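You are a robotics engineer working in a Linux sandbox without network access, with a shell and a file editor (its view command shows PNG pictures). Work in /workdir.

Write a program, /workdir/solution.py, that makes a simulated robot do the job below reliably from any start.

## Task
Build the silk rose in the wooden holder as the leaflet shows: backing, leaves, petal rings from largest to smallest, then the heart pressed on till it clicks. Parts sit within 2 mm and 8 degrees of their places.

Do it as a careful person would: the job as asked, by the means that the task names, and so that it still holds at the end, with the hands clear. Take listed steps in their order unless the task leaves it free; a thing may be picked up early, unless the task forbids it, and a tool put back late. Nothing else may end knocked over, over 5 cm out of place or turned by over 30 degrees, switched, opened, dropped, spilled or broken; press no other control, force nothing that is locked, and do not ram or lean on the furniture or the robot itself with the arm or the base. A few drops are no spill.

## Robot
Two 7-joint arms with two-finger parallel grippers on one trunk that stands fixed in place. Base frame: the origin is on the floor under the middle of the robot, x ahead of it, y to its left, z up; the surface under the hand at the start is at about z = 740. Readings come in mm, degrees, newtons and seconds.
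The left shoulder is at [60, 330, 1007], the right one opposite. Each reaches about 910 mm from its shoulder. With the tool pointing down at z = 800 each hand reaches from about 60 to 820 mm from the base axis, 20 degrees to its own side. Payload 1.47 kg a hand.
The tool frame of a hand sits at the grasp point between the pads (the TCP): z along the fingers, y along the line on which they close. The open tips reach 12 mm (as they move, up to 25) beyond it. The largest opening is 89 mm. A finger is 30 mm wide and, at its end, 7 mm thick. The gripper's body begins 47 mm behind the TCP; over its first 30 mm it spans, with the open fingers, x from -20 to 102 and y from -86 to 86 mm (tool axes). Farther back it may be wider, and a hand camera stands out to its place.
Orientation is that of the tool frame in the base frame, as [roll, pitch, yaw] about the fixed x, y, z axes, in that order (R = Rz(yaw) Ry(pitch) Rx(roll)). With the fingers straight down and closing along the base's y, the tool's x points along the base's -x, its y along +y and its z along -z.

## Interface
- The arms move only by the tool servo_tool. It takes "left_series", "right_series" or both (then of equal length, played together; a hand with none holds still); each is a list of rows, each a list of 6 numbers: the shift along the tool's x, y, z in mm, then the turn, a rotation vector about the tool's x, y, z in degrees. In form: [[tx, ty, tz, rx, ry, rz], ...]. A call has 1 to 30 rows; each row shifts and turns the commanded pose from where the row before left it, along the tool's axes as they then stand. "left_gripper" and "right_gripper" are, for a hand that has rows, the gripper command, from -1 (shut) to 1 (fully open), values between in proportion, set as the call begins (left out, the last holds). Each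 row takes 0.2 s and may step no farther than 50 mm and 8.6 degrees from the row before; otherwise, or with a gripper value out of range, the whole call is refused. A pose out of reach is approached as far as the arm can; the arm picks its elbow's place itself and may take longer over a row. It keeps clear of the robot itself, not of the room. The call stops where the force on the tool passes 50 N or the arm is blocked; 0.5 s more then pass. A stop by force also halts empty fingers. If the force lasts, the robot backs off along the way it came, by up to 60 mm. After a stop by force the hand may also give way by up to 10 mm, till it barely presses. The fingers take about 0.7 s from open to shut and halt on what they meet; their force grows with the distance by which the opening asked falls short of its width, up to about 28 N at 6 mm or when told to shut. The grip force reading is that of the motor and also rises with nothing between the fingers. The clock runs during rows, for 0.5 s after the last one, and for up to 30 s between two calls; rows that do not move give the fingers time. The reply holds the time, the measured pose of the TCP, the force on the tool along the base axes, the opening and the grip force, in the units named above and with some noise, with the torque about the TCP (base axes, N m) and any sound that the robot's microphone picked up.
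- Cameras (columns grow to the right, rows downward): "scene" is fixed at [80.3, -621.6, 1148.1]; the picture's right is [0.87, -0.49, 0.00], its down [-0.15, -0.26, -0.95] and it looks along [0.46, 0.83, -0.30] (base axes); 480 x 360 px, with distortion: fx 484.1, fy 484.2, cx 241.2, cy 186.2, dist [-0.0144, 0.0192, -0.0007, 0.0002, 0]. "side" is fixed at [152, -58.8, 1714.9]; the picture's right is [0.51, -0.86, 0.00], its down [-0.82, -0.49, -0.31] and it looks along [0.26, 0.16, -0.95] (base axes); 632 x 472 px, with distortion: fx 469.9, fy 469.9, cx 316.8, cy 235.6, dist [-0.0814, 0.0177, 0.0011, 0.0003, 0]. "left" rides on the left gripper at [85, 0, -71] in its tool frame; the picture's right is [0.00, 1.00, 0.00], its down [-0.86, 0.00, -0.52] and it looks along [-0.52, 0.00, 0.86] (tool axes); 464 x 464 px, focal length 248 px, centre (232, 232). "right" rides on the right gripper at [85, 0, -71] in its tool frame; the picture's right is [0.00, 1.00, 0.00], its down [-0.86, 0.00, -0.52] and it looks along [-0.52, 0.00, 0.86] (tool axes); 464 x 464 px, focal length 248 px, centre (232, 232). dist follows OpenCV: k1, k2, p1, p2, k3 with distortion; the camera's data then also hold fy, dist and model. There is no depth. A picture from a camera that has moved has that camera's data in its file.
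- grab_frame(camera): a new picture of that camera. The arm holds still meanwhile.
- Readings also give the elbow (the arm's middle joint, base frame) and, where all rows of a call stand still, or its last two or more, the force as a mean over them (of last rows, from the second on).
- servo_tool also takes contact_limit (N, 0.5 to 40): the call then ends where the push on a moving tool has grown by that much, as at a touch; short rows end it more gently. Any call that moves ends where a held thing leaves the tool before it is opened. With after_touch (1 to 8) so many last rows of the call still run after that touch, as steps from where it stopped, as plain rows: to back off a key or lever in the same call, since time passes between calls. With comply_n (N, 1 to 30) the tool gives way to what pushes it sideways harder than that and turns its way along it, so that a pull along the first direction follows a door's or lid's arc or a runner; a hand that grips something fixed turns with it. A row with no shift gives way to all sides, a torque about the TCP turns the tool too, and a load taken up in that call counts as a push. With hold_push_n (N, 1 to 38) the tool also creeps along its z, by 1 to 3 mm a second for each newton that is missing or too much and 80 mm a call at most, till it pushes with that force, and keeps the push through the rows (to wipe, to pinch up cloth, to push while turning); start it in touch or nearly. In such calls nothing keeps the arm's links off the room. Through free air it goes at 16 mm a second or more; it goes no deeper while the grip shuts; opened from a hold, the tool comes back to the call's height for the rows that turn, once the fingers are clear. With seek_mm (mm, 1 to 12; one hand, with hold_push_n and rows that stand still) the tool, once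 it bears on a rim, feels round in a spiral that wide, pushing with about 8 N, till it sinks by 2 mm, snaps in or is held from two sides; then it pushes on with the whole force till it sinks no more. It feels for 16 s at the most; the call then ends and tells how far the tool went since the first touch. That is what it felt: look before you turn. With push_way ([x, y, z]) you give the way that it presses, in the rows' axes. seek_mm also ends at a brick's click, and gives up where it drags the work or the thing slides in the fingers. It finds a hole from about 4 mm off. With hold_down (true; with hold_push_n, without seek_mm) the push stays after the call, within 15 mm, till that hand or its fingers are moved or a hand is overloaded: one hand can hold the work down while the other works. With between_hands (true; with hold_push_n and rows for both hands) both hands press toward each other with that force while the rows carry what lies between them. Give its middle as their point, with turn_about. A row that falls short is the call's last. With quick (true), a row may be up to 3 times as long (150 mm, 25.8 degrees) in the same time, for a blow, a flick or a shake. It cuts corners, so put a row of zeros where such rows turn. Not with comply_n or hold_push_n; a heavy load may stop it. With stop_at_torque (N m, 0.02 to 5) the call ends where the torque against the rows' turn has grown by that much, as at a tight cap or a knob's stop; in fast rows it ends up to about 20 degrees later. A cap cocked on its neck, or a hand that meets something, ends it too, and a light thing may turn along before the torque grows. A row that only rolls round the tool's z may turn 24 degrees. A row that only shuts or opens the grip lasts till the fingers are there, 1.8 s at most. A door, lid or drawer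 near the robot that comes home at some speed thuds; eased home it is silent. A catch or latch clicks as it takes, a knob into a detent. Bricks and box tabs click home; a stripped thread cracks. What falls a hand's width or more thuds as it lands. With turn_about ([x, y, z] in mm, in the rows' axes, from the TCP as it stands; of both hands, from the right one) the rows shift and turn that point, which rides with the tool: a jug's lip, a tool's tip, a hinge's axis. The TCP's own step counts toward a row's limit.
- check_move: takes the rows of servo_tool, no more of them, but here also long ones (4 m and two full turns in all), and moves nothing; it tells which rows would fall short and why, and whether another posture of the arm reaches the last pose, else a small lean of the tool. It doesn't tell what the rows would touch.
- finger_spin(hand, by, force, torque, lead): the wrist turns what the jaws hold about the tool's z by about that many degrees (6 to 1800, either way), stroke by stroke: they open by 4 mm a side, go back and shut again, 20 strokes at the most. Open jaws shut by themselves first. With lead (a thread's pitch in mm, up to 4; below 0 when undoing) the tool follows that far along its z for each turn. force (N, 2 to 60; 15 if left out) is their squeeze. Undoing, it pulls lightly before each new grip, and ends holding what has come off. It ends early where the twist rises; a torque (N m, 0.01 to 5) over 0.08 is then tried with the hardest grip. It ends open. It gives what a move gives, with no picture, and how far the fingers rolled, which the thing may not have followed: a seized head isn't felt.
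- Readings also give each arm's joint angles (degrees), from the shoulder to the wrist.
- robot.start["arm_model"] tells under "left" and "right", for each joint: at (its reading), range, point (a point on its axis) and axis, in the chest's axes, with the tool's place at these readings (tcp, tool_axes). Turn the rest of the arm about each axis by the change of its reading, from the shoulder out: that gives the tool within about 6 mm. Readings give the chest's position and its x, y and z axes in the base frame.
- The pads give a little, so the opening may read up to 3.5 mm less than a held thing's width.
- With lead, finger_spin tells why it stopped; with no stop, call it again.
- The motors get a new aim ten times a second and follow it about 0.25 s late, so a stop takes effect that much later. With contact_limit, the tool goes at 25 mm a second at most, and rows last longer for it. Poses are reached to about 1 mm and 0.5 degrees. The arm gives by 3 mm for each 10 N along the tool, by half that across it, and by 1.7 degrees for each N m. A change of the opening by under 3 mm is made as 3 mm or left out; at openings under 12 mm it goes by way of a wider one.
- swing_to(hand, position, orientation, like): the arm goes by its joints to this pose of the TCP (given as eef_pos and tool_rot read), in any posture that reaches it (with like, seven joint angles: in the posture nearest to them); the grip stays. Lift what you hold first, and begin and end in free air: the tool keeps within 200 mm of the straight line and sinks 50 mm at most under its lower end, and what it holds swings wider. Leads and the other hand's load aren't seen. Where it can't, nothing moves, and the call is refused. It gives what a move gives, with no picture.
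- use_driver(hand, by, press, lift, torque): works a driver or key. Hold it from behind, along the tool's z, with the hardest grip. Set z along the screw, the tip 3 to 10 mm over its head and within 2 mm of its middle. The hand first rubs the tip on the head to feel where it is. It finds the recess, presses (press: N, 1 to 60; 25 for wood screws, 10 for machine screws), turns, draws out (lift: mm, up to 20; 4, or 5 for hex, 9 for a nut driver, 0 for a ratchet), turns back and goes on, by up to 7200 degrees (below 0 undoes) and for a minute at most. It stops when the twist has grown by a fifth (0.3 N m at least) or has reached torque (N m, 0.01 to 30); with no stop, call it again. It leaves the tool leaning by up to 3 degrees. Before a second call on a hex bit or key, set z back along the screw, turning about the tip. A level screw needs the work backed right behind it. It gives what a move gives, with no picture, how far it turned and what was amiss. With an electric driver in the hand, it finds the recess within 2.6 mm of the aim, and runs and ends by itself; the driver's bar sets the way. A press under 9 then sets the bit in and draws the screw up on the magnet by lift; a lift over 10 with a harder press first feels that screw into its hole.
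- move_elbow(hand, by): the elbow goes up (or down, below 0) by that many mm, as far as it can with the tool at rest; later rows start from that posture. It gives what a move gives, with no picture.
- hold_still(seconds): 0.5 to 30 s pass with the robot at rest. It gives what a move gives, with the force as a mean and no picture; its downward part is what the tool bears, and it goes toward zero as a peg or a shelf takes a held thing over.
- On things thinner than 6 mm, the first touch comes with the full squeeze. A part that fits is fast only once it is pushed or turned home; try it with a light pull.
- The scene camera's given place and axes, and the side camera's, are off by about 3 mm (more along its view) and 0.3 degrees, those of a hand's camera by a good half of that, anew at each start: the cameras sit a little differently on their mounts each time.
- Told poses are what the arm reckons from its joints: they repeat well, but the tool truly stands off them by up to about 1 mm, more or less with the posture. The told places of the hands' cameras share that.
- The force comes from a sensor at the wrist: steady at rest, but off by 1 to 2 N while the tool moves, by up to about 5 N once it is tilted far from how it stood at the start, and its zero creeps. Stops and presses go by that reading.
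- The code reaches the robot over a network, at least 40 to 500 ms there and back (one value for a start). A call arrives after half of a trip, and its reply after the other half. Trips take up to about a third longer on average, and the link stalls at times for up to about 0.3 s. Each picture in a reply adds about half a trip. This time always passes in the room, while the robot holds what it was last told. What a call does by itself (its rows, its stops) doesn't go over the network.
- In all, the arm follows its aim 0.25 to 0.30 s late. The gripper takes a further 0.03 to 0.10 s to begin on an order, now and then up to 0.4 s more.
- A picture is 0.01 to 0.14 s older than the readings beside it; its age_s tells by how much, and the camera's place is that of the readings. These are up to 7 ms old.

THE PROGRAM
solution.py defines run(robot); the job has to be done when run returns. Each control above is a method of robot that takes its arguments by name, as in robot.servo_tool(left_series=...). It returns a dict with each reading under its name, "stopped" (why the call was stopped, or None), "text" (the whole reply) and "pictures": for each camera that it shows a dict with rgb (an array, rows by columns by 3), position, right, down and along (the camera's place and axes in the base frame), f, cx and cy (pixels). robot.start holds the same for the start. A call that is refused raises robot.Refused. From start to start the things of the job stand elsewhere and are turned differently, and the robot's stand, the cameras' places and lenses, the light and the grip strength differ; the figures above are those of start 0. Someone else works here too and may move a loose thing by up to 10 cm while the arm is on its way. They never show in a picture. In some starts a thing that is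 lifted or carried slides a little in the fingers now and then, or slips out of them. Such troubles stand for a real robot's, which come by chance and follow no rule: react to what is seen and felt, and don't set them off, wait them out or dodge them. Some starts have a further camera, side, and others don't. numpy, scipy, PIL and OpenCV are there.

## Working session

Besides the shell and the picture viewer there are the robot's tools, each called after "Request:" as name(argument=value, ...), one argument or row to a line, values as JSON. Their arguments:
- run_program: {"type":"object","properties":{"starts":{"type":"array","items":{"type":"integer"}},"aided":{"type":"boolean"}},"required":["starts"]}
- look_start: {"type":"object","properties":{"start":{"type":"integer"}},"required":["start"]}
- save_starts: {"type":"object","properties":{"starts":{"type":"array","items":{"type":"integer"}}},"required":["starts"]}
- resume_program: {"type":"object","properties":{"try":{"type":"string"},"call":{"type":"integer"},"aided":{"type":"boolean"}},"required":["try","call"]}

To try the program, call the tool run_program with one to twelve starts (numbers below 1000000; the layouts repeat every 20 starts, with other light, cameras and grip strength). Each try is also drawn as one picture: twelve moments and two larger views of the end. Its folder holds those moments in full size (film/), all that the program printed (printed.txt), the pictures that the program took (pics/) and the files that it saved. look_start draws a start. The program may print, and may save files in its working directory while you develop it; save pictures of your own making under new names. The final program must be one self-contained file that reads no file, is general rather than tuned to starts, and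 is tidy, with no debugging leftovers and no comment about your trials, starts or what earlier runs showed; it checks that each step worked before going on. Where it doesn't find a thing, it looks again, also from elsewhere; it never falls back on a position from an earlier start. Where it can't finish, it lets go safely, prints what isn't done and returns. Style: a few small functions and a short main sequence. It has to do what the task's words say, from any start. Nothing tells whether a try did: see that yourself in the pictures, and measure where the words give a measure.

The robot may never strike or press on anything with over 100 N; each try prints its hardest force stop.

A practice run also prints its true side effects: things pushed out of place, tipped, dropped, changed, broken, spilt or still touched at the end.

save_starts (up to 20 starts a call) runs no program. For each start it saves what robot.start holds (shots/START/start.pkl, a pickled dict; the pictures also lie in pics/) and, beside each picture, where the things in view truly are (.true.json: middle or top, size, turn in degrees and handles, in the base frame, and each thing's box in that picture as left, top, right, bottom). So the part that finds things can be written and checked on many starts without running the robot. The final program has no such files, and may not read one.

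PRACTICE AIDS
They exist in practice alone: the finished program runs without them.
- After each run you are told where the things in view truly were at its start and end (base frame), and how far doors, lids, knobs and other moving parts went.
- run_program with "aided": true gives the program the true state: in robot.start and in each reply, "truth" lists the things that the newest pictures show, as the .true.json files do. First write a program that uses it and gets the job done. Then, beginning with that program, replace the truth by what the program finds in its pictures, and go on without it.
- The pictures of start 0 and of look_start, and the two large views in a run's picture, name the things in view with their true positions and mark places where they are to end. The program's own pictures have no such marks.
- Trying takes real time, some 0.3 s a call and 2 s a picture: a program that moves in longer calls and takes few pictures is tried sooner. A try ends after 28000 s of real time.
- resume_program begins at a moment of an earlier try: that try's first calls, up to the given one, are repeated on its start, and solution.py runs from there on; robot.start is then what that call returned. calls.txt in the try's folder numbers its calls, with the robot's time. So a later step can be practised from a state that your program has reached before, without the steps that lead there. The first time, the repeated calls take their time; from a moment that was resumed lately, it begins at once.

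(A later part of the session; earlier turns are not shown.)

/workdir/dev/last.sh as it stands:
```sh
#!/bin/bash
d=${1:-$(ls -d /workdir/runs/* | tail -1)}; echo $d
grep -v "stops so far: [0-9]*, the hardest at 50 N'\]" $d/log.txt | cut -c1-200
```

Request:
run_program(
  starts=[61,62,67,68,69,72,74,77,60,63,66,70],
  aided=true,
)

```text
start 61: the program ran to its end; ended at 1112 s after 562 calls; force stops 1, the hardest at 101 N; side effects: none; picture: runs/038_start61/film.png
truly, at the start (base frame, mm): brooch backing middle [599.0, 121.0, 760.0], turned 177.0 degrees; leaf collar middle [420.0, 317.0, 747.0], turned -77.0 degrees; largest petal ring middle [545.0, -334.0, 750.0], turned -51.0 degrees; large petal ring middle [415.0, 89.0, 752.0], turned 132.0 degrees; medium petal ring middle [428.0, -261.0, 753.0], turned 93.0 degrees; smallish petal ring middle [634.0, 311.0, 754.0], turned -115.0 degrees; small petal ring middle [584.0, -86.0, 754.0], turned 23.0 degrees; smallest petal ring middle [353.0, -75.0, 753.0], turned -53.0 degrees; rose heart middle [571.0, 60.0, 750.0], turned -151.0 degrees; leaflet middle [746.0, 10.0, 873.0], turned -89.0 degrees; large yellow ribbon reel middle [762.0, -450.0, 753.0], turned -70.0 degrees
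truly, at the end (base frame, mm): brooch backing middle [517.0, 0.0, 785.0], turned -113.0 degrees; leaf collar middle [501.0, 1.0, 780.0], turned -92.0 degrees; largest petal ring middle [516.0, -1.0, 785.0], turned -21.0 degrees; large petal ring middle [517.0, 0.0, 791.0], turned 125.0 degrees; medium petal ring middle [517.0, 0.0, 795.0], turned 125.0 degrees; smallish petal ring middle [516.0, 0.0, 799.0], turned -89.0 degrees; small petal ring middle [517.0, 0.0, 802.0], turned 91.0 degrees; smallest petal ring middle [516.0, 1.0, 805.0], turned 151.0 degrees; rose heart middle [517.0, 0.0, 812.0], turned -148.0 degrees; brown stock box middle [762.0, 450.0, 769.0], turned -91.0 degrees; large yellow ribbon reel middle [762.0, -450.0, 753.0], turned -70.0 degrees
mount: the backing has moved
mount: the left hand did not arrive: dropped
mount: the left hand did not arrive: dropped
mount: the right hand did not arrive: dropped
mount: the right hand did not arrive: dropped
mount: the left hand did not arrive: stopped in row 3 (left hand): the force on the tool passed its limit at 101 N (the readings are from after the stop); the commanded pose is now the measured one
mount: the left hand did not arrive: dropped

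start 62: the program ran to its end; ended at 887 s after 465 calls; force stops 0; side effects: none; picture: runs/038_start62/film.png
truly, at the start (base frame, mm): brooch backing middle [337.0, 117.0, 760.0], turned -171.0 degrees; leaf collar middle [433.0, 331.0, 747.0], turned 21.0 degrees; largest petal ring middle [624.0, -265.0, 750.0], turned -124.0 degrees; large petal ring middle [558.0, 177.0, 752.0], turned -11.0 degrees; medium petal ring middle [507.0, -171.0, 753.0], turned -120.0 degrees; smallish petal ring middle [591.0, 305.0, 754.0], turned -81.0 degrees; small petal ring middle [357.0, -79.0, 754.0], turned 34.0 degrees; smallest petal ring middle [397.0, 24.0, 753.0], turned -151.0 degrees; rose heart middle [466.0, 211.0, 750.0], turned -42.0 degrees; leaflet middle [741.0, 50.0, 873.0], turned -90.0 degrees
truly, at the end (base frame, mm): brooch backing middle [517.0, 50.0, 785.0], turned -149.0 degrees; leaf collar middle [525.0, 64.0, 780.0], turned 150.0 degrees; largest petal ring middle [517.0, 51.0, 785.0], turned -91.0 degrees; large petal ring middle [518.0, 50.0, 791.0], turned -18.0 degrees; medium petal ring middle [517.0, 51.0, 795.0], turned -90.0 degrees; smallish petal ring middle [517.0, 51.0, 799.0], turned -90.0 degrees; small petal ring middle [517.0, 50.0, 802.0], turned 0.0 degrees; smallest petal ring middle [517.0, 51.0, 805.0], turned 153.0 degrees; rose heart middle [517.0, 50.0, 812.0], turned 109.0 degrees; brown stock box middle [762.0, 500.0, 769.0], turned -91.0 degrees; large yellow ribbon reel middle [762.0, -400.0, 753.0], turned -70.0 degrees
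mount: the leaf collar has moved
mount: the left hand did not arrive: dropped
mount: the left hand did not arrive: dropped
mount: the right hand did not arrive: dropped
mount: the left hand did not arrive: dropped

start 67: the program ran to its end; ended at 1732 s after 430 calls; force stops 0; side effects: none; picture: runs/038_start67/film.png
truly, at the start (base frame, mm): brooch backing middle [339.0, 187.0, 760.0], turned -158.0 degrees; leaf collar middle [423.0, 339.0, 747.0], turned -97.0 degrees; largest petal ring middle [406.0, -169.0, 750.0], turned -9.0 degrees; large petal ring middle [446.0, 178.0, 752.0], turned -39.0 degrees; medium petal ring middle [374.0, -13.0, 753.0], turned -9.0 degrees; smallish petal ring middle [503.0, 465.0, 754.0], turned 78.0 degrees; small petal ring middle [512.0, -279.0, 754.0], turned 49.0 degrees; smallest petal ring middle [485.0, -60.0, 753.0], turned -53.0 degrees; rose heart middle [473.0, 86.0, 750.0], turned 168.0 degrees; leaflet middle [695.0, 54.0, 873.0], turned -90.0 degrees; large yellow ribbon reel middle [762.0, -350.0, 753.0], turned -70.0 degrees
truly, at the end (base frame, mm): brooch backing middle [442.0, 178.0, 763.0], turned -163.0 degrees; leaf collar middle [423.0, 339.0, 747.0], turned -97.0 degrees; largest petal ring middle [406.0, -169.0, 750.0], turned -9.0 degrees; large petal ring middle [442.0, 178.0, 752.0], turned -39.0 degrees; medium petal ring middle [374.0, -13.0, 753.0], turned -9.0 degrees; smallish petal ring middle [503.0, 465.0, 754.0], turned 78.0 degrees; small petal ring middle [512.0, -279.0, 754.0], turned 49.0 degrees; smallest petal ring middle [485.0, -60.0, 753.0], turned -53.0 degrees; rose heart middle [474.0, 9.0, 750.0], turned 168.0 degrees; brown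 stock box middle [762.0, 550.0, 769.0], turned -91.0 degrees; large yellow ribbon reel middle [762.0, -350.0, 753.0], turned -70.0 degrees
mount: the left hand did not arrive: dropped
mount: the backing is not seen in its place
mount: the backing is not seen in its place
mount: the backing is not seen in its place
mount: the backing is not seen in its place
mount: the backing is not seen in its place
mount: the backing is not seen in its place
mount: the backing is not seen in its place
mount: the backing is not seen in its place
mount: the backing is not seen in its place
mount: the backing is not seen in its place
mount: the backing is not seen in its place
Not done: backing, leaf collar, largest petal ring, large petal ring, medium petal ring, smallish petal ring, small petal ring, smallest petal ring, heart

start 68: the program ran to its end; ended at 994 s after 462 calls; force stops 0; side effects: none; picture: runs/038_start68/film.png
truly, at the start (base frame, mm): brooch backing middle [357.0, 239.0, 760.0], turned -90.0 degrees; leaf collar middle [395.0, 76.0, 747.0], turned 120.0 degrees; largest petal ring middle [488.0, -235.0, 750.0], turned 41.0 degrees; large petal ring middle [523.0, 319.0, 752.0], turned -104.0 degrees; medium petal ring middle [436.0, -117.0, 753.0], turned -103.0 degrees; smallish petal ring middle [619.0, 425.0, 754.0], turned -104.0 degrees; small petal ring middle [568.0, 125.0, 754.0], turned -5.0 degrees; smallest petal ring middle [362.0, -88.0, 753.0], turned 68.0 degrees; rose heart middle [512.0, 220.0, 750.0], turned 44.0 degrees; leaflet middle [720.0, 137.0, 873.0], turned -87.0 degrees; large yellow ribbon reel middle [762.0, -350.0, 753.0], turned -70.0 degrees
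truly, at the end (base frame, mm): brooch backing middle [517.0, 100.0, 785.0], turned -79.0 degrees; leaf collar middle [523.0, 86.0, 780.0], turned 23.0 degrees; largest petal ring middle [517.0, 99.0, 785.0], turned 45.0 degrees; large petal ring middle [517.0, 100.0, 791.0], turned -94.0 degrees; medium petal ring middle [517.0, 100.0, 795.0], turned -21.0 degrees; smallish petal ring middle [517.0, 100.0, 799.0], turned -95.0 degrees; small petal ring middle [518.0, 99.0, 802.0], turned 89.0 degrees; smallest petal ring middle [517.0, 100.0, 805.0], turned 30.0 degrees; rose heart middle [517.0, 100.0, 812.0], turned -135.0 degrees; brown stock box middle [762.0, 550.0, 769.0], turned -91.0 degrees; large yellow ribbon reel middle [762.0, -350.0, 753.0], turned -70.0 degrees
mount: the left hand did not arrive: dropped
mount: the right hand did not arrive: dropped
mount: the right hand did not arrive: dropped
mount: the left hand did not arrive: dropped
mount: the left hand did not arrive: stopped in row 6 (left hand): the held thing left the tool; the commanded pose is now the measured one

start 69: the program ran to its end; ended at 1448 s after 407 calls; force stops 0; side effects: none; picture: runs/038_start69/film.png
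truly, at the start (base frame, mm): brooch backing middle [379.0, -118.0, 760.0], turned -65.0 degrees; leaf collar middle [418.0, 400.0, 747.0], turned 77.0 degrees; largest petal ring middle [646.0, -256.0, 750.0], turned -80.0 degrees; large petal ring middle [344.0, 1.0, 752.0], turned 83.0 degrees; medium petal ring middle [479.0, -227.0, 753.0], turned 124.0 degrees; smallish petal ring middle [473.0, 272.0, 754.0], turned 8.0 degrees; small petal ring middle [496.0, 147.0, 754.0], turned -157.0 degrees; smallest petal ring middle [378.0, -188.0, 753.0], turned 132.0 degrees; rose heart middle [426.0, 23.0, 750.0], turned 167.0 degrees; leaflet middle [666.0, 48.0, 873.0], turned -93.0 degrees
truly, at the end (base frame, mm): brooch backing middle [466.0, 50.0, 785.0], turned -71.0 degrees; leaf collar middle [556.0, 93.0, 764.0], turned 126.0 degrees; largest petal ring middle [646.0, -256.0, 750.0], turned -80.0 degrees; large petal ring middle [344.0, 1.0, 752.0], turned 83.0 degrees; medium petal ring middle [479.0, -227.0, 753.0], turned 124.0 degrees; smallish petal ring middle [473.0, 272.0, 754.0], turned 8.0 degrees; small petal ring middle [493.0, 157.0, 754.0], turned -107.0 degrees; smallest petal ring middle [378.0, -188.0, 753.0], turned 132.0 degrees; rose heart middle [424.0, -56.0, 755.0], turned -105.0 degrees; brown stock box middle [712.0, 500.0, 769.0], turned -91.0 degrees; large yellow ribbon reel middle [712.0, -400.0, 753.0], turned -70.0 degrees
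clear_away: the right hand did not arrive: dropped
mount: the left hand did not arrive: dropped
mount: the leaf collar is no longer where it was
mount: the leaf collar is no longer where it was
mount: the leaf collar is no longer where it was
mount: the leaf collar is no longer where it was
mount: the leaf collar is no longer where it was
mount: the leaf collar is no longer where it was
mount: the leaf collar is no longer where it was
mount: the leaf collar is no longer where it was
mount: the leaf collar is no longer where it was
mount: the leaf collar is no longer where it was
mount: the leaf collar is no longer where it was
Not done: leaf collar, largest petal ring, large petal ring, medium petal ring, smallish petal ring, small petal ring, smallest petal ring, heart

start 72: the program ran to its end; ended at 936 s after 485 calls; force stops 0; side effects: none; picture: runs/038_start72/film.png
truly, at the start (base frame, mm): brooch backing middle [489.0, -83.0, 760.0], turned -118.0 degrees; leaf collar middle [372.0, 175.0, 747.0], turned 159.0 degrees; largest petal ring middle [533.0, -340.0, 750.0], turned 128.0 degrees; large petal ring middle [340.0, -34.0, 752.0], turned -117.0 degrees; medium petal ring middle [365.0, -256.0, 753.0], turned 44.0 degrees; smallish petal ring middle [524.0, 265.0, 754.0], turned -41.0 degrees; small petal ring middle [482.0, -170.0, 754.0], turned 149.0 degrees; smallest petal ring middle [238.0, -209.0, 753.0], turned -71.0 degrees; rose heart middle [312.0, -336.0, 750.0], turned -104.0 degrees; leaflet middle [640.0, -29.0, 873.0], turned -87.0 degrees; large yellow ribbon reel middle [662.0, -500.0, 753.0], turned -70.0 degrees
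truly, at the end (base frame, mm): brooch backing middle [417.0, -50.0, 785.0], turned -113.0 degrees; leaf collar middle [424.0, -62.0, 780.0], turned 31.0 degrees; largest petal ring middle [418.0, -50.0, 785.0], turned 124.0 degrees; large petal ring middle [416.0, -50.0, 791.0], turned -90.0 degrees; medium petal ring middle [416.0, -50.0, 795.0], turned 56.0 degrees; smallish petal ring middle [416.0, -49.0, 799.0], turned -86.0 degrees; small petal ring middle [417.0, -50.0, 802.0], turned 91.0 degrees; smallest petal ring middle [417.0, -49.0, 805.0], turned 151.0 degrees; rose heart middle [417.0, -50.0, 812.0], turned 68.0 degrees; brown stock box middle [662.0, 400.0, 769.0], turned -91.0 degrees; large yellow ribbon reel middle [662.0, -500.0, 753.0], turned -70.0 degrees
clear_away: the right hand did not arrive: dropped
mount: the left hand did not arrive: stopped in row 11 (left hand): the held thing left the tool; the commanded pose is now the measured one
mount: the leaf collar has moved
mount: the right hand did not arrive: dropped
mount: the right hand did not arrive: dropped

start 74: the program ran to its end; ended at 886 s after 497 calls; force stops 0; side effects: none; picture: runs/038_start74/film.png
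truly, at the start (base frame, mm): brooch backing middle [316.0, -49.0, 760.0], turned 146.0 degrees; leaf collar middle [311.0, 251.0, 747.0], turned 108.0 degrees; largest petal ring middle [435.0, -163.0, 750.0], turned -85.0 degrees; large petal ring middle [474.0, 198.0, 752.0], turned 13.0 degrees; medium petal ring middle [432.0, -22.0, 753.0], turned 22.0 degrees; smallish petal ring middle [360.0, 81.0, 754.0], turned -140.0 degrees; small petal ring middle [279.0, 92.0, 754.0], turned 3.0 degrees; smallest petal ring middle [514.0, -259.0, 753.0], turned 43.0 degrees; rose heart middle [304.0, 11.0, 750.0], turned -88.0 degrees; leaflet middle [639.0, 77.0, 873.0], turned -92.0 degrees; large yellow ribbon reel middle [662.0, -400.0, 753.0], turned -70.0 degrees
truly, at the end (base frame, mm): brooch backing middle [417.0, 51.0, 785.0], turned 51.0 degrees; leaf collar middle [402.0, 51.0, 780.0], turned -92.0 degrees; largest petal ring middle [416.0, 51.0, 785.0], turned -92.0 degrees; large petal ring middle [417.0, 50.0, 791.0], turned -20.0 degrees; medium petal ring middle [417.0, 50.0, 795.0], turned 52.0 degrees; smallish petal ring middle [418.0, 50.0, 799.0], turned -179.0 degrees; small petal ring middle [417.0, 51.0, 802.0], turned -179.0 degrees; smallest petal ring middle [418.0, 51.0, 805.0], turned 31.0 degrees; rose heart middle [417.0, 51.0, 812.0], turned -29.0 degrees; brown stock box middle [662.0, 500.0, 769.0], turned -91.0 degrees; large yellow ribbon reel middle [662.0, -400.0, 753.0], turned -70.0 degrees
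clear_away: the right hand did not arrive: dropped
mount: the right hand did not arrive: dropped
mount: the left hand did not arrive: dropped
mount: the right hand did not arrive: dropped
mount: the left hand did not arrive: dropped
mount: the left hand did not arrive: dropped
mount: the left hand did not arrive: dropped

start 77: the program ran to its end; ended at 807 s after 456 calls; force stops 0; side effects: none; picture: runs/038_start77/film.png
truly, at the start (base frame, mm): brooch backing middle [300.0, 27.0, 760.0], turned 45.0 degrees; leaf collar middle [388.0, 306.0, 747.0], turned -61.0 degrees; largest petal ring middle [336.0, -147.0, 750.0], turned 24.0 degrees; large petal ring middle [294.0, 124.0, 752.0], turned -26.0 degrees; medium petal ring middle [478.0, 22.0, 753.0], turned 176.0 degrees; smallish petal ring middle [349.0, 438.0, 754.0], turned 151.0 degrees; small petal ring middle [488.0, 115.0, 754.0], turned -162.0 degrees; smallest petal ring middle [477.0, -71.0, 753.0], turned -15.0 degrees; rose heart middle [366.0, 22.0, 750.0], turned -32.0 degrees; leaflet middle [632.0, 81.0, 873.0], turned -89.0 degrees; large yellow ribbon reel middle [662.0, -350.0, 753.0], turned -70.0 degrees
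truly, at the end (base frame, mm): brooch backing middle [417.0, 100.0, 785.0], turned 43.0 degrees; leaf collar middle [402.0, 102.0, 780.0], turned -98.0 degrees; largest petal ring middle [417.0, 99.0, 785.0], turned 50.0 degrees; large petal ring middle [417.0, 100.0, 791.0], turned -18.0 degrees; medium petal ring middle [417.0, 100.0, 795.0], turned -163.0 degrees; smallish petal ring middle [418.0, 100.0, 799.0], turned 179.0 degrees; small petal ring middle [417.0, 100.0, 802.0], turned -1.0 degrees; smallest petal ring middle [417.0, 100.0, 805.0], turned 31.0 degrees; rose heart middle [417.0, 100.0, 812.0], turned 166.0 degrees; brown stock box middle [662.0, 550.0, 769.0], turned -91.0 degrees; large yellow ribbon reel middle [662.0, -350.0, 753.0], turned -70.0 degrees
mount: the left hand did not arrive: dropped
mount: the right hand did not arrive: dropped
mount: the left hand did not arrive: dropped
mount: the left hand did not arrive: dropped
mount: the left hand did not arrive: dropped

start 60: the program ran to its end; ended at 1457 s after 732 calls; force stops 0; side effects: none; picture: runs/038_start60/film.png
truly, at the start (base frame, mm): brooch backing middle [581.0, 115.0, 760.0], turned -103.0 degrees; leaf collar middle [398.0, 362.0, 747.0], turned 36.0 degrees; largest petal ring middle [517.0, -105.0, 750.0], turned -103.0 degrees; large petal ring middle [540.0, 285.0, 752.0], turned 175.0 degrees; medium petal ring middle [428.0, 69.0, 753.0], turned 155.0 degrees; smallish petal ring middle [578.0, 390.0, 754.0], turned 70.0 degrees; small petal ring middle [348.0, -31.0, 754.0], turned -145.0 degrees; smallest petal ring middle [414.0, -26.0, 753.0], turned -165.0 degrees; rose heart middle [580.0, 33.0, 750.0], turned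 18.0 degrees; leaflet middle [736.0, 99.0, 873.0], turned -92.0 degrees
truly, at the end (base frame, mm): brooch backing middle [517.0, 99.0, 785.0], turned -110.0 degrees; leaf collar middle [502.0, 99.0, 780.0], turned -89.0 degrees; largest petal ring middle [517.0, 100.0, 785.0], turned -89.0 degrees; large petal ring middle [518.0, 99.0, 791.0], turned 55.0 degrees; medium petal ring middle [517.0, 99.0, 795.0], turned 127.0 degrees; smallish petal ring middle [517.0, 99.0, 799.0], turned 92.0 degrees; small petal ring middle [517.0, 99.0, 802.0], turned -88.0 degrees; smallest petal ring middle [517.0, 100.0, 805.0], turned 150.0 degrees; rose heart middle [460.0, -10.0, 750.0], turned 29.0 degrees; brown stock box middle [762.0, 550.0, 769.0], turned -91.0 degrees; large yellow ribbon reel middle [762.0, -350.0, 753.0], turned -70.0 degrees
clear_away: the left hand did not arrive: dropped
mount: the left hand did not arrive: dropped
mount: the left hand did not arrive: dropped
mount: the left hand did not arrive: dropped
mount: the left hand did not arrive: stopped in row 3 (left hand): the held thing left the tool; the commanded pose is now the measured one
mount: the left hand did not arrive: dropped
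mount: the right hand did not arrive: dropped
mount: the right hand did not arrive: dropped
mount: the left hand did not arrive: out of reach
mount: the left hand did not arrive: out of reach
mount: the left hand did not arrive: out of reach
mount: the left hand did not arrive: out of reach
mount: the left hand did not arrive: out of reach
mount: the left hand did not arrive: out of reach
mount: the left hand did not arrive: out of reach
mount: the left hand did not arrive: out of reach
mount: the left hand did not arrive: out of reach
mount: the left hand did not arrive: out of reach
mount: the left hand did not arrive: out of reach
mount: the left hand did not arrive: out of reach
Not done: heart

start 63: the program ran to its end; ended at 931 s after 473 calls; force stops 0; side effects: none; picture: runs/038_start63/film.png
truly, at the start (base frame, mm): brooch backing middle [398.0, 341.0, 760.0], turned -104.0 degrees; leaf collar middle [291.0, 359.0, 747.0], turned 167.0 degrees; largest petal ring middle [322.0, -286.0, 750.0], turned 177.0 degrees; large petal ring middle [435.0, 259.0, 752.0], turned 1.0 degrees; medium petal ring middle [346.0, 114.0, 753.0], turned 12.0 degrees; smallish petal ring middle [444.0, 108.0, 754.0], turned 17.0 degrees; small petal ring middle [469.0, 3.0, 754.0], turned 174.0 degrees; smallest petal ring middle [310.0, 24.0, 753.0], turned 25.0 degrees; rose heart middle [458.0, -56.0, 750.0], turned 26.0 degrees; leaflet middle [628.0, 58.0, 873.0], turned -94.0 degrees; large yellow ribbon reel middle [662.0, -400.0, 753.0], turned -70.0 degrees
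truly, at the end (base frame, mm): brooch backing middle [417.0, 50.0, 785.0], turned -100.0 degrees; leaf collar middle [424.0, 63.0, 780.0], turned 151.0 degrees; largest petal ring middle [417.0, 51.0, 785.0], turned -164.0 degrees; large petal ring middle [416.0, 49.0, 791.0], turned -87.0 degrees; medium petal ring middle [416.0, 50.0, 795.0], turned -14.0 degrees; smallish petal ring middle [416.0, 49.0, 799.0], turned 91.0 degrees; small petal ring middle [416.0, 50.0, 802.0], turned -179.0 degrees; smallest petal ring middle [417.0, 50.0, 805.0], turned 35.0 degrees; rose heart middle [417.0, 50.0, 812.0], turned -121.0 degrees; brown stock box middle [662.0, 500.0, 769.0], turned -91.0 degrees; large yellow ribbon reel middle [662.0, -400.0, 753.0], turned -70.0 degrees
clear_away: the medium petal ring has moved
clear_away: the right hand did not arrive: dropped
mount: the left hand did not arrive: dropped
mount: the left hand did not arrive: dropped
mount: the left hand did not arrive: dropped
mount: the right hand did not arrive: dropped

start 66: the program ran to its end; ended at 1245 s after 648 calls; force stops 0; side effects: none; picture: runs/038_start66/film.png
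truly, at the start (base frame, mm): brooch backing middle [447.0, -30.0, 760.0], turned -133.0 degrees; leaf collar middle [290.0, 302.0, 747.0], turned -25.0 degrees; largest petal ring middle [432.0, -137.0, 750.0], turned 138.0 degrees; large petal ring middle [389.0, 154.0, 752.0], turned -16.0 degrees; medium petal ring middle [283.0, 70.0, 753.0], turned 88.0 degrees; smallish petal ring middle [460.0, 288.0, 754.0], turned -145.0 degrees; small petal ring middle [501.0, 173.0, 754.0], turned 76.0 degrees; smallest petal ring middle [260.0, 162.0, 753.0], turned -86.0 degrees; rose heart middle [364.0, 3.0, 750.0], turned 157.0 degrees; leaflet middle [641.0, 96.0, 873.0], turned -90.0 degrees
truly, at the end (base frame, mm): brooch backing middle [416.0, 100.0, 785.0], turned -136.0 degrees; leaf collar middle [401.0, 101.0, 780.0], turned -92.0 degrees; largest petal ring middle [417.0, 100.0, 785.0], turned 122.0 degrees; large petal ring middle [416.0, 100.0, 791.0], turned -19.0 degrees; medium petal ring middle [416.0, 100.0, 795.0], turned 124.0 degrees; smallish petal ring middle [417.0, 100.0, 799.0], turned -180.0 degrees; small petal ring middle [416.0, 101.0, 802.0], turned -180.0 degrees; smallest petal ring middle [416.0, 100.0, 805.0], turned -88.0 degrees; rose heart middle [354.0, -11.0, 750.0], turned -156.0 degrees; brown stock box middle [662.0, 550.0, 769.0], turned -91.0 degrees; large yellow ribbon reel middle [662.0, -350.0, 753.0], turned -70.0 degrees
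clear_away: the left hand did not arrive: dropped
mount: the right hand did not arrive: stopped in row 1 (right hand): the held thing left the tool; the commanded pose is now the measured one
mount: the left hand did not arrive: dropped
mount: the left hand did not arrive: dropped
mount: the left hand did not arrive: dropped
mount: the left hand did not arrive: out of reach
mount: the left hand did not arrive: out of reach
mount: the left hand did not arrive: out of reach
mount: the left hand did not arrive: out of reach
mount: the left hand did not arrive: out of reach
mount: the left hand did not arrive: out of reach
mount: the left hand did not arrive: out of reach
mount: the left hand did not arrive: out of reach
mount: the left hand did not arrive: out of reach
mount: the left hand did not arrive: out of reach
mount: the left hand did not arrive: out of reach
mount: the left hand did not arrive: out of reach
Not done: heart

start 70: the program ran to its end; ended at 2462 s after 739 calls; force stops 8, the hardest at 66 N; side effects: none; picture: runs/038_start70/film.png
truly, at the start (base frame, mm): brooch backing middle [275.0, 276.0, 760.0], turned 20.0 degrees; leaf collar middle [381.0, 157.0, 747.0], turned -93.0 degrees; largest petal ring middle [388.0, -289.0, 750.0], turned -5.0 degrees; large petal ring middle [332.0, -27.0, 752.0], turned 146.0 degrees; medium petal ring middle [305.0, -165.0, 753.0], turned -50.0 degrees; smallish petal ring middle [522.0, 253.0, 754.0], turned 138.0 degrees; small petal ring middle [467.0, -127.0, 754.0], turned -72.0 degrees; smallest petal ring middle [464.0, -201.0, 753.0], turned 15.0 degrees; rose heart middle [454.0, -11.0, 750.0], turned -167.0 degrees; leaflet middle [649.0, -60.0, 873.0],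 turned -90.0 degrees; brown stock box middle [662.0, 400.0, 769.0], turned -91.0 degrees
truly, at the end (base frame, mm): brooch backing middle [417.0, -50.0, 785.0], turned 18.0 degrees; leaf collar middle [402.0, -50.0, 780.0], turned -91.0 degrees; largest petal ring middle [417.0, -51.0, 786.0], turned -19.0 degrees; large petal ring middle [315.0, -75.0, 751.0], turned 54.0 degrees; medium petal ring middle [305.0, -165.0, 753.0], turned -50.0 degrees; smallish petal ring middle [522.0, 253.0, 754.0], turned 138.0 degrees; small petal ring middle [494.0, -195.0, 754.0], turned 4.0 degrees; smallest petal ring middle [463.0, -201.0, 753.0], turned 17.0 degrees; rose heart middle [376.0, 42.0, 750.0], turned 115.0 degrees; brown stock box middle [662.0, 400.0, 769.0], turned -91.0 degrees; large yellow ribbon reel middle [662.0, -500.0, 753.0], turned -70.0 degrees
clear_away: the right hand did not arrive: dropped
clear_away: the smallest petal ring was not found
clear_away: the smallest petal ring was not found
mount: the left hand did not arrive: dropped
mount: the right hand did not arrive: dropped
mount: the right hand did not arrive: stopped in row 3 (right hand): the held thing left the tool; the commanded pose is now the measured one
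mount: the large petal ring is no longer where it was
mount: the right hand did not arrive: stopped in row 3 (right hand): the force on the tool passed its limit at 50 N (the readings are from after the stop); the commanded pose is now the measured one
mount: the right hand did not arrive: stopped in row 4 (right hand): the held thing left the tool; the commanded pose is now the measured one
mount: the right hand did not arrive: stopped in row 3 (right hand): the held thing left the tool; the commanded pose is now the measured one
mount: the right hand did not arrive: stopped in row 3 (right hand): the force on the tool passed its limit at 50 N (the readings are from after the stop); the commanded pose is now the measured one
mount: the fingers missed the large petal ring
mount: the right hand did not arrive: stopped in row 3 (right hand): the held thing left the tool; the commanded pose is now the measured one
mount: the right hand did not arrive: stopped in row 3 (right hand): the held thing left the tool; the commanded pose is now the measured one
mount: the right hand did not arrive: stopped in row 3 (right hand): the held thing left the tool; the commanded pose is now the measured one
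mount: the right hand did not arrive: stopped in row 2 (right hand): the force on the tool passed its limit at 50 N (the readings are from after the stop); the commanded pose is now the measured one
Not done: large petal ring, medium petal ring, smallish petal ring, small petal ring, smallest petal ring, heart
```

```bash
cd /workdir; F='stops so far: [0-9]*, the hardest at [0-9]* N.\]'; sed -i "s/hardest at 50 N/hardest at [0-9]* N/" dev/last.sh; grep -v "$F" runs/038_start61/log.txt | grep -B8 -A12 "stopped in row 3.*101 N\|hardest at 101 N', 'stopped" | cut -c1-210 | head -34; for s in 60 66; do echo == $s; grep -m2 -B5 "out of reach" runs/038_start$s/log.txt | cut -c1-210; done; echo == 70; dev/last.sh runs/038_start70 | grep -v survey | sed -n '4,12p;/DROP large/,$p' | head -50; echo == 69; dev/last.sh runs/038_start69 | head -12;  dev/last.sh runs/038_start69 | grep -A5 "DROP leaf"
```

```text
[362]   grip right head -92 room 49 width 31.5 31.6
[365]    ! ['heard: thud']
[366] DROP smallest petal ring [459.2, -62.1, 874.8] 0.0
[366] short [ 0.3  0.3 -0.2] yaw -0.1 tilt 0.0 [459.6 -62.1 875. ] -133.2058602964458 [7.8, 9.6, 26.8, 122.5, -5.7, 49.0, -8.6]
[366] RETRY mount the right hand did not arrive: dropped
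[377] survey missing [] low 0.78 leaflet [ 656.3 -200.6  740.   651.4  215.6  740. ] 418
[382] smallest petal ring [356.9  62.  766. ] yaw 122.5 tilt 177.1 0.81 moved 2 [([355.0, 61.0, 753.0], -129.0, 179, [739.0, 767.0])]
[388]   grip left head 93 room 30 width 31.5 31.6
[389]    ! ['stops so far: 1, the hardest at 101 N', 'stopped in row 3 (left hand): the force on the tool passed its limit at 101 N (the readings are from after the']
[389] short [-2.5  0.9  4.5] yaw 0.0 tilt 0.7 [357.2  60.  785.1] 92.30087265443586 [40.7, 6.3, 1.5, 143.5, 0.8, 29.1, -46.1]
[389] RETRY mount the left hand did not arrive: stopped in row 3 (left hand): the force on the tool passed its limit at 101 N (the readings are from after the stop); the commanded pose is now the measured one
[401] survey missing [] low 0.78 leaflet [ 656.5 -202.7  740.   651.1  217.6  740. ] 418
[406] smallest petal ring [357.4  56.1 765.5] yaw 124.9 tilt 177.3 0.81 moved 2 [([355.0, 55.0, 753.0], -126.0, 179, [739.0, 767.0])]
[412]   grip left head 95 room 30 width 31.5 31.6
[415]   laid [384.5  62.  766.4] yaw 109.2 tilt 119.3 head 60 room 23 0.3
[421] smallest petal ring [393.7  85.2 746.1] yaw 99.2 tilt 59.4 0.68 moved 25 [([393.0, 97.0, 752.0], 139.0, 63, [726.0, 778.0])]
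[427]   grip left head 86 room 45 width 32.6 32.0
[430]   laid [400.3 111.8 741.4] yaw 117.1 tilt 0.4 head 110 room 24 -0.9
[436] smallest petal ring [400.4 110.6 740.9] yaw 11.9 tilt 0.2 0.84 moved 1 [([399.0, 112.0, 753.0], 143.0, 0, [740.0, 767.0])]
[442]   grip left head 102 room 36 width 31.5 31.6
[445]   held [ 1.  -1.9 -0.8] yaw -2.4 tilt 0.9 0.80 31.6 [493.7  80.7 831.3] yaw 14.5 tilt 1.0 [([492.0, 83.0, 844.0], 147.0, 0, [831.0, 857.0])]
[445]   post area 49
[445]   aim [ 0.5 -0.7]
== 60
[530] heart [564.8  28.6 748.6] yaw 76.4 tilt 89.9 0.86 moved 1 [([580.0, 33.0, 750.0], 18.0, 92, [739.0, 761.0])]
[536]   grip left head 107 room 8 width 30.5 31.9
[539]   laid [448.7   0.4 749. ] yaw -44.2 tilt 89.7 head 40 room 16 0.7
[545] heart [448.5   2.1 749.1] yaw 126.4 tilt 90.0 0.90 moved 2 [([460.0, -10.0, 750.0], 29.0, 92, [738.0, 763.0])]
[546] short [22.7  0.1 39.6] yaw 0.3 tilt 4.5 [493.3 -51.4 828.4] 129.9488486128524 [42.7, 64.6, 1.6, 31.7, -5.3, 114.0, -6.8]
[546] RETRY mount the left hand did not arrive: out of reach
[556] survey missing [] low 0.89 leaflet [ 636.5 -111.4  740.   648.   308.7  740. ] 407
[561] heart [448.6   2.1 749.1] yaw 132.3 tilt 90.1 0.89 moved 1 [([460.0, -10.0, 750.0], 29.0, 92, [738.0, 763.0])]
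[562] short [25.5 -0.3 39. ] yaw 0.2 tilt 3.6 [493.2 -51.4 828.4] 129.81117603211447 [44.8, 69.8, -7.9, 22.2, 2.3, 119.2, -9.5]
[562] RETRY mount the left hand did not arrive: out of reach
== 66
[434] heart [378.7  -4.2 749.1] yaw -36.0 tilt 90.0 0.92 moved 1 [([364.0, 3.0, 750.0], 157.0, 92, [739.0, 761.0])]
[440]   grip right head -205 room 10 width 17.8 19.6
[443]   laid [352.9   5.1 749.4] yaw 59.6 tilt 90.2 head -80 room 24 0.9
[450] heart [350.9   6.3 749. ] yaw 147.3 tilt 90.0 0.89 moved 2 [([354.0, -11.0, 750.0], -156.0, 92, [738.0, 763.0])]
[451] short [23.1  0.2 33.6] yaw 0.0 tilt 0.2 [363.7 -62.2 828.4] 100.57780548516155 [59.3, 38.5, -1.2, 79.4, -11.5, 95.2, -19.0]
[451] RETRY mount the left hand did not arrive: out of reach
[465] survey missing [] low 0.87 leaflet [ 548.  -116.9  740.   546.9  305.3  740. ] 418
[470] heart [350.9   6.3 748.9] yaw 150.1 tilt 90.1 0.88 moved 2 [([354.0, -11.0, 750.0], -156.0, 92, [738.0, 763.0])]
[471] short [21.1  0.6 30.5] yaw 0.1 tilt 0.3 [363.9 -62.1 828.4] 100.72037129969101 [57.9, 38.7, 0.3, 79.6, -11.9, 94.9, -18.3]
[471] RETRY mount the left hand did not arrive: out of reach
== 70
[19] cal right [ 1.3  1.3 -0.3] [417.7 -49.6 740. ] yaw -0.5 tilt 0.0 0.85
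[30] clear away large petal ring 0
[34] large petal ring [332.1 -27.1 739.8] yaw 45.8 tilt 0.3 0.90 moved 0 [([332.0, -27.0, 752.0], 146.0, 0, [740.0, 763.0])]
[34]   aside grips_from_above lean 0
[40]   grip right head -152 room 14 width 72.3 73.2
[43]   laid [277.1 -18.3 739.8] yaw 45.9 tilt 0.3 head -152 room 28 -0.2
[45] clear away small petal ring 7
[49] small petal ring [ 467.3 -126.5  739.2] yaw 37.5 tilt 0.1 0.92 moved 0 [([467.0, -127.0, 754.0], -72.0, 0, [740.0, 768.0])]
[49]   aside grips_from_above lean 0
[300] DROP large petal ring [384.7, -119.8, 868.6] 0.0
[300] short [-10.6  19.   -6.4] yaw 2.3 tilt 0.0 [ 401.9 -133.1  875. ] -100.70275616958384 [32.3, -7.3, 0.6, 142.6, 0.2, 44.7, -48.9]
[300] RETRY mount the right hand did not arrive: dropped
[336] large petal ring [293.7 -91.8 761. ] yaw 121.7 tilt 179.4 0.82 moved 0 [([293.0, -92.0, 751.0], 22.0, 179, [739.0, 764.0])]
[342]    ! ['stops so far: 1, the hardest at 50 N', 'stopped in row 1 (right hand): the force on the tool passed its limit at 50 N (the readings are from after the']
[342]   grip right head -112 room 13 width 72.3 64.8
[343]    ! ['stops so far: 1, the hardest at 50 N', 'stopped in row 3 (right hand): the held thing left the tool; the commanded pose is now the measured one']
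[343] short [1.8 1.  1.3] yaw 0.5 tilt 0.4 [299.1 -89.2 786. ] -112.20733046842173 [32.0, -3.8, 13.7, 156.5, 1.5, 26.6, -23.9]
[343] RETRY mount the right hand did not arrive: stopped in row 3 (right hand): the held thing left the tool; the commanded pose is now the measured one
[344]    ! ['stops so far: 1, the hardest at 50 N', 'stopped in row 3 (right hand): the held thing left the tool; the commanded pose is now the measured one']
[379] large petal ring [300.2 -91.  760.8] yaw 124.2 tilt 179.7 0.81 moved 0 [([299.0, -91.0, 751.0], 24.0, 179, [739.0, 764.0])]
[385]    ! ['stops so far: 2, the hardest at 50 N', 'stopped in row 1 (right hand): the force on the tool passed its limit at 50 N (the readings are from after the']
[385]   grip right head -110 room 16 width 72.3 72.0
[388]   laid [ 381.1 -267.7  778.9] yaw -158.3 tilt 101.2 head -60 room 30 -0.9
[394] RETRY mount the large petal ring is no longer where it was
[418] large petal ring [300.6 -90.2 760.9] yaw 126.1 tilt 179.7 0.81 moved 0 [([300.0, -90.0, 751.0], 26.0, 179, [739.0, 764.0])]
[425]   grip right head -108 room 12 width 72.3 66.0
[426]    ! ['stops so far: 3, the hardest at 50 N', 'stopped in row 3 (right hand): the force on the tool passed its limit at 50 N (the readings are from after the']
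[426] short [ -0.5   0.1 -13.4] yaw -0.1 tilt 0.4 [307.6 -86.8 784.7] -107.90733061357366 [30.9, 1.2, 13.6, 155.1, -2.4, 22.7, -25.3]
[426] RETRY mount the right hand did not arrive: stopped in row 3 (right hand): the force on the tool passed its limit at 50 N (the readings are from after the stop); the commanded pose is now the mea
[427]    ! ['stops so far: 3, the hardest at 50 N', 'stopped in row 3 (right hand): the held thing left the tool; the commanded pose is now the measured one']
[452] large petal ring [308.9 -87.7 760.7] yaw 130.2 tilt 179.8 0.80 moved 0 [([308.0, -88.0, 751.0], 30.0, 179, [739.0, 764.0])]
[458]   grip right head -140 room 6 width 72.3 69.3
[460]    ! ['stops so far: 3, the hardest at 50 N', 'stopped in row 4 (right hand): the held thing left the tool; the commanded pose is now the measured one']
[460] short [  46.  -101.1   26.5] yaw -9.6 tilt 0.1 [277.6  23.3 775.9] -130.0 [28.7, -4.2, 16.4, 153.1, 2.4, 31.2, 2.6]
[460] RETRY mount the right hand did not arrive: stopped in row 4 (right hand): the held thing left the tool; the commanded pose is now the measured one
[497] large petal ring [309.  -89.5 761.1] yaw -156.3 tilt 179.8 0.80 moved 0 [([308.0, -90.0, 751.0], 32.0, 179, [739.0, 764.0])]
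[503]   grip right head -138 room 6 width 72.3 66.9
[504]    ! ['stops so far: 3, the hardest at 50 N', 'stopped in row 3 (right hand): the held thing left the tool; the commanded pose is now the measured one']
[504] short [ 1.9 -0.7  0.3] yaw 0.0 tilt 0.7 [311.3 -84.  783.9] -137.89511312028395 [29.2, -1.0, 15.3, 154.2, -0.2, 26.1, 2.5]
[504] RETRY mount the right hand did not arrive: stopped in row 3 (right hand): the held thing left the tool; the commanded pose is now the measured one
[541] large petal ring [308.6 -90.1 761.2] yaw 135.9 tilt 179.6 0.81 moved 0 [([308.0, -90.0, 751.0], 36.0, 179, [739.0, 764.0])]
[547]   grip right head -134 room 9 width 72.3 66.0
[548]    ! ['stops so far: 4, the hardest at 50 N', 'stopped in row 3 (right hand): the force on the tool passed its limit at 50 N (the readings are from after the']
[548] short [-0.5 -1.4 -7.7] yaw -0.2 tilt 0.2 [310.6 -84.8 784.8] -134.0 [29.9, 0.7, 14.0, 153.9, 0.0, 24.9, -1.9]
[548] RETRY mount the right hand did not arrive: stopped in row 3 (right hand): the force on the tool passed its limit at 50 N (the readings are from after the stop); the commanded pose is now the mea
[549]    ! ['stops so far: 4, the hardest at 50 N', 'stopped in row 3 (right hand): the held thing left the tool; the commanded pose is now the measured one']
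[575] large petal ring [309.2 -89.  760.9] yaw 139.4 tilt 179.8 0.80 moved 0 [([308.0, -89.0, 751.0], 39.0, 179, [739.0, 764.0])]
[581]    ! ['stops so far: 5, the hardest at 66 N', 'stopped in row 1 (right hand): the force on the tool passed its limit at 66 N (the readings are from after the']
[581]   grip right head -131 room 12 width 72.3 55.5
[583] RETRY mount the fingers missed the large petal ring
== 69
runs/038_start69
[0] holder [468.1  49.7 740. ] yaw 0.0 tilt 0.0 0.8442782847110807 [[27.5, -5.1, 2.6, 111.1, 0.2, 74.0, -150.0], [92.8, -45.8, -52.8, 112.6, -35.2, 97.6, -135.1]]
[10] cal left [0.4 0.2 1.1] [466.2  50.  740. ] yaw 1.0 tilt 0.0 0.76
[20] cal right [1.6 0.5 0.1] [467.2  50.7 740. ] yaw 0.0 tilt 0.0 0.91
[31] survey missing [] low 0.75 leaflet [ 562.7 -159.3  740.   581.6  264.7  740. ] 373
[31] clear away heart 59
[35] heart [396.  -50.8 749.2] yaw -145.9 tilt 90.0 0.88 moved 0 [([394.0, -36.0, 750.0], -155.0, 92, [738.0, 762.0])]
[35]   aside grips_from_above lean 0
[41]   grip right head -82 room 6 width 17.8 20.1
[45] DROP heart [429.4, -65.9, 791.2] 11.9
[45] short [-1.2 -1.   4.1] yaw -0.0 tilt 0.5 [428.6 -67.2 787.1] -81.69999999999999 [46.0, 14.2, -10.3, 132.2, 4.8, 33.6, -66.3]
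[45] RETRY clear_away the right hand did not arrive: dropped
[99] DROP leaf collar [519.4, 140.7, 875.7] 0.0
[99] short [-1.  -0.4  0.7] yaw -0.1 tilt 0.2 [520.2 141.4 875. ] 59.66587464523943 [18.3, 11.3, 4.3, 118.9, -1.1, 49.7, -97.2]
[99] RETRY mount the left hand did not arrive: dropped
[110] survey missing ['leaf collar'] low 0.75 leaflet [ 562.7 -159.3  740.   582.2  264.7  740. ] 374
[120] survey missing [] low 0.53 leaflet [ 561.7 -161.3  740.   579.7  264.7  740. ] 375
[125] RETRY mount the leaf collar is no longer where it was
```

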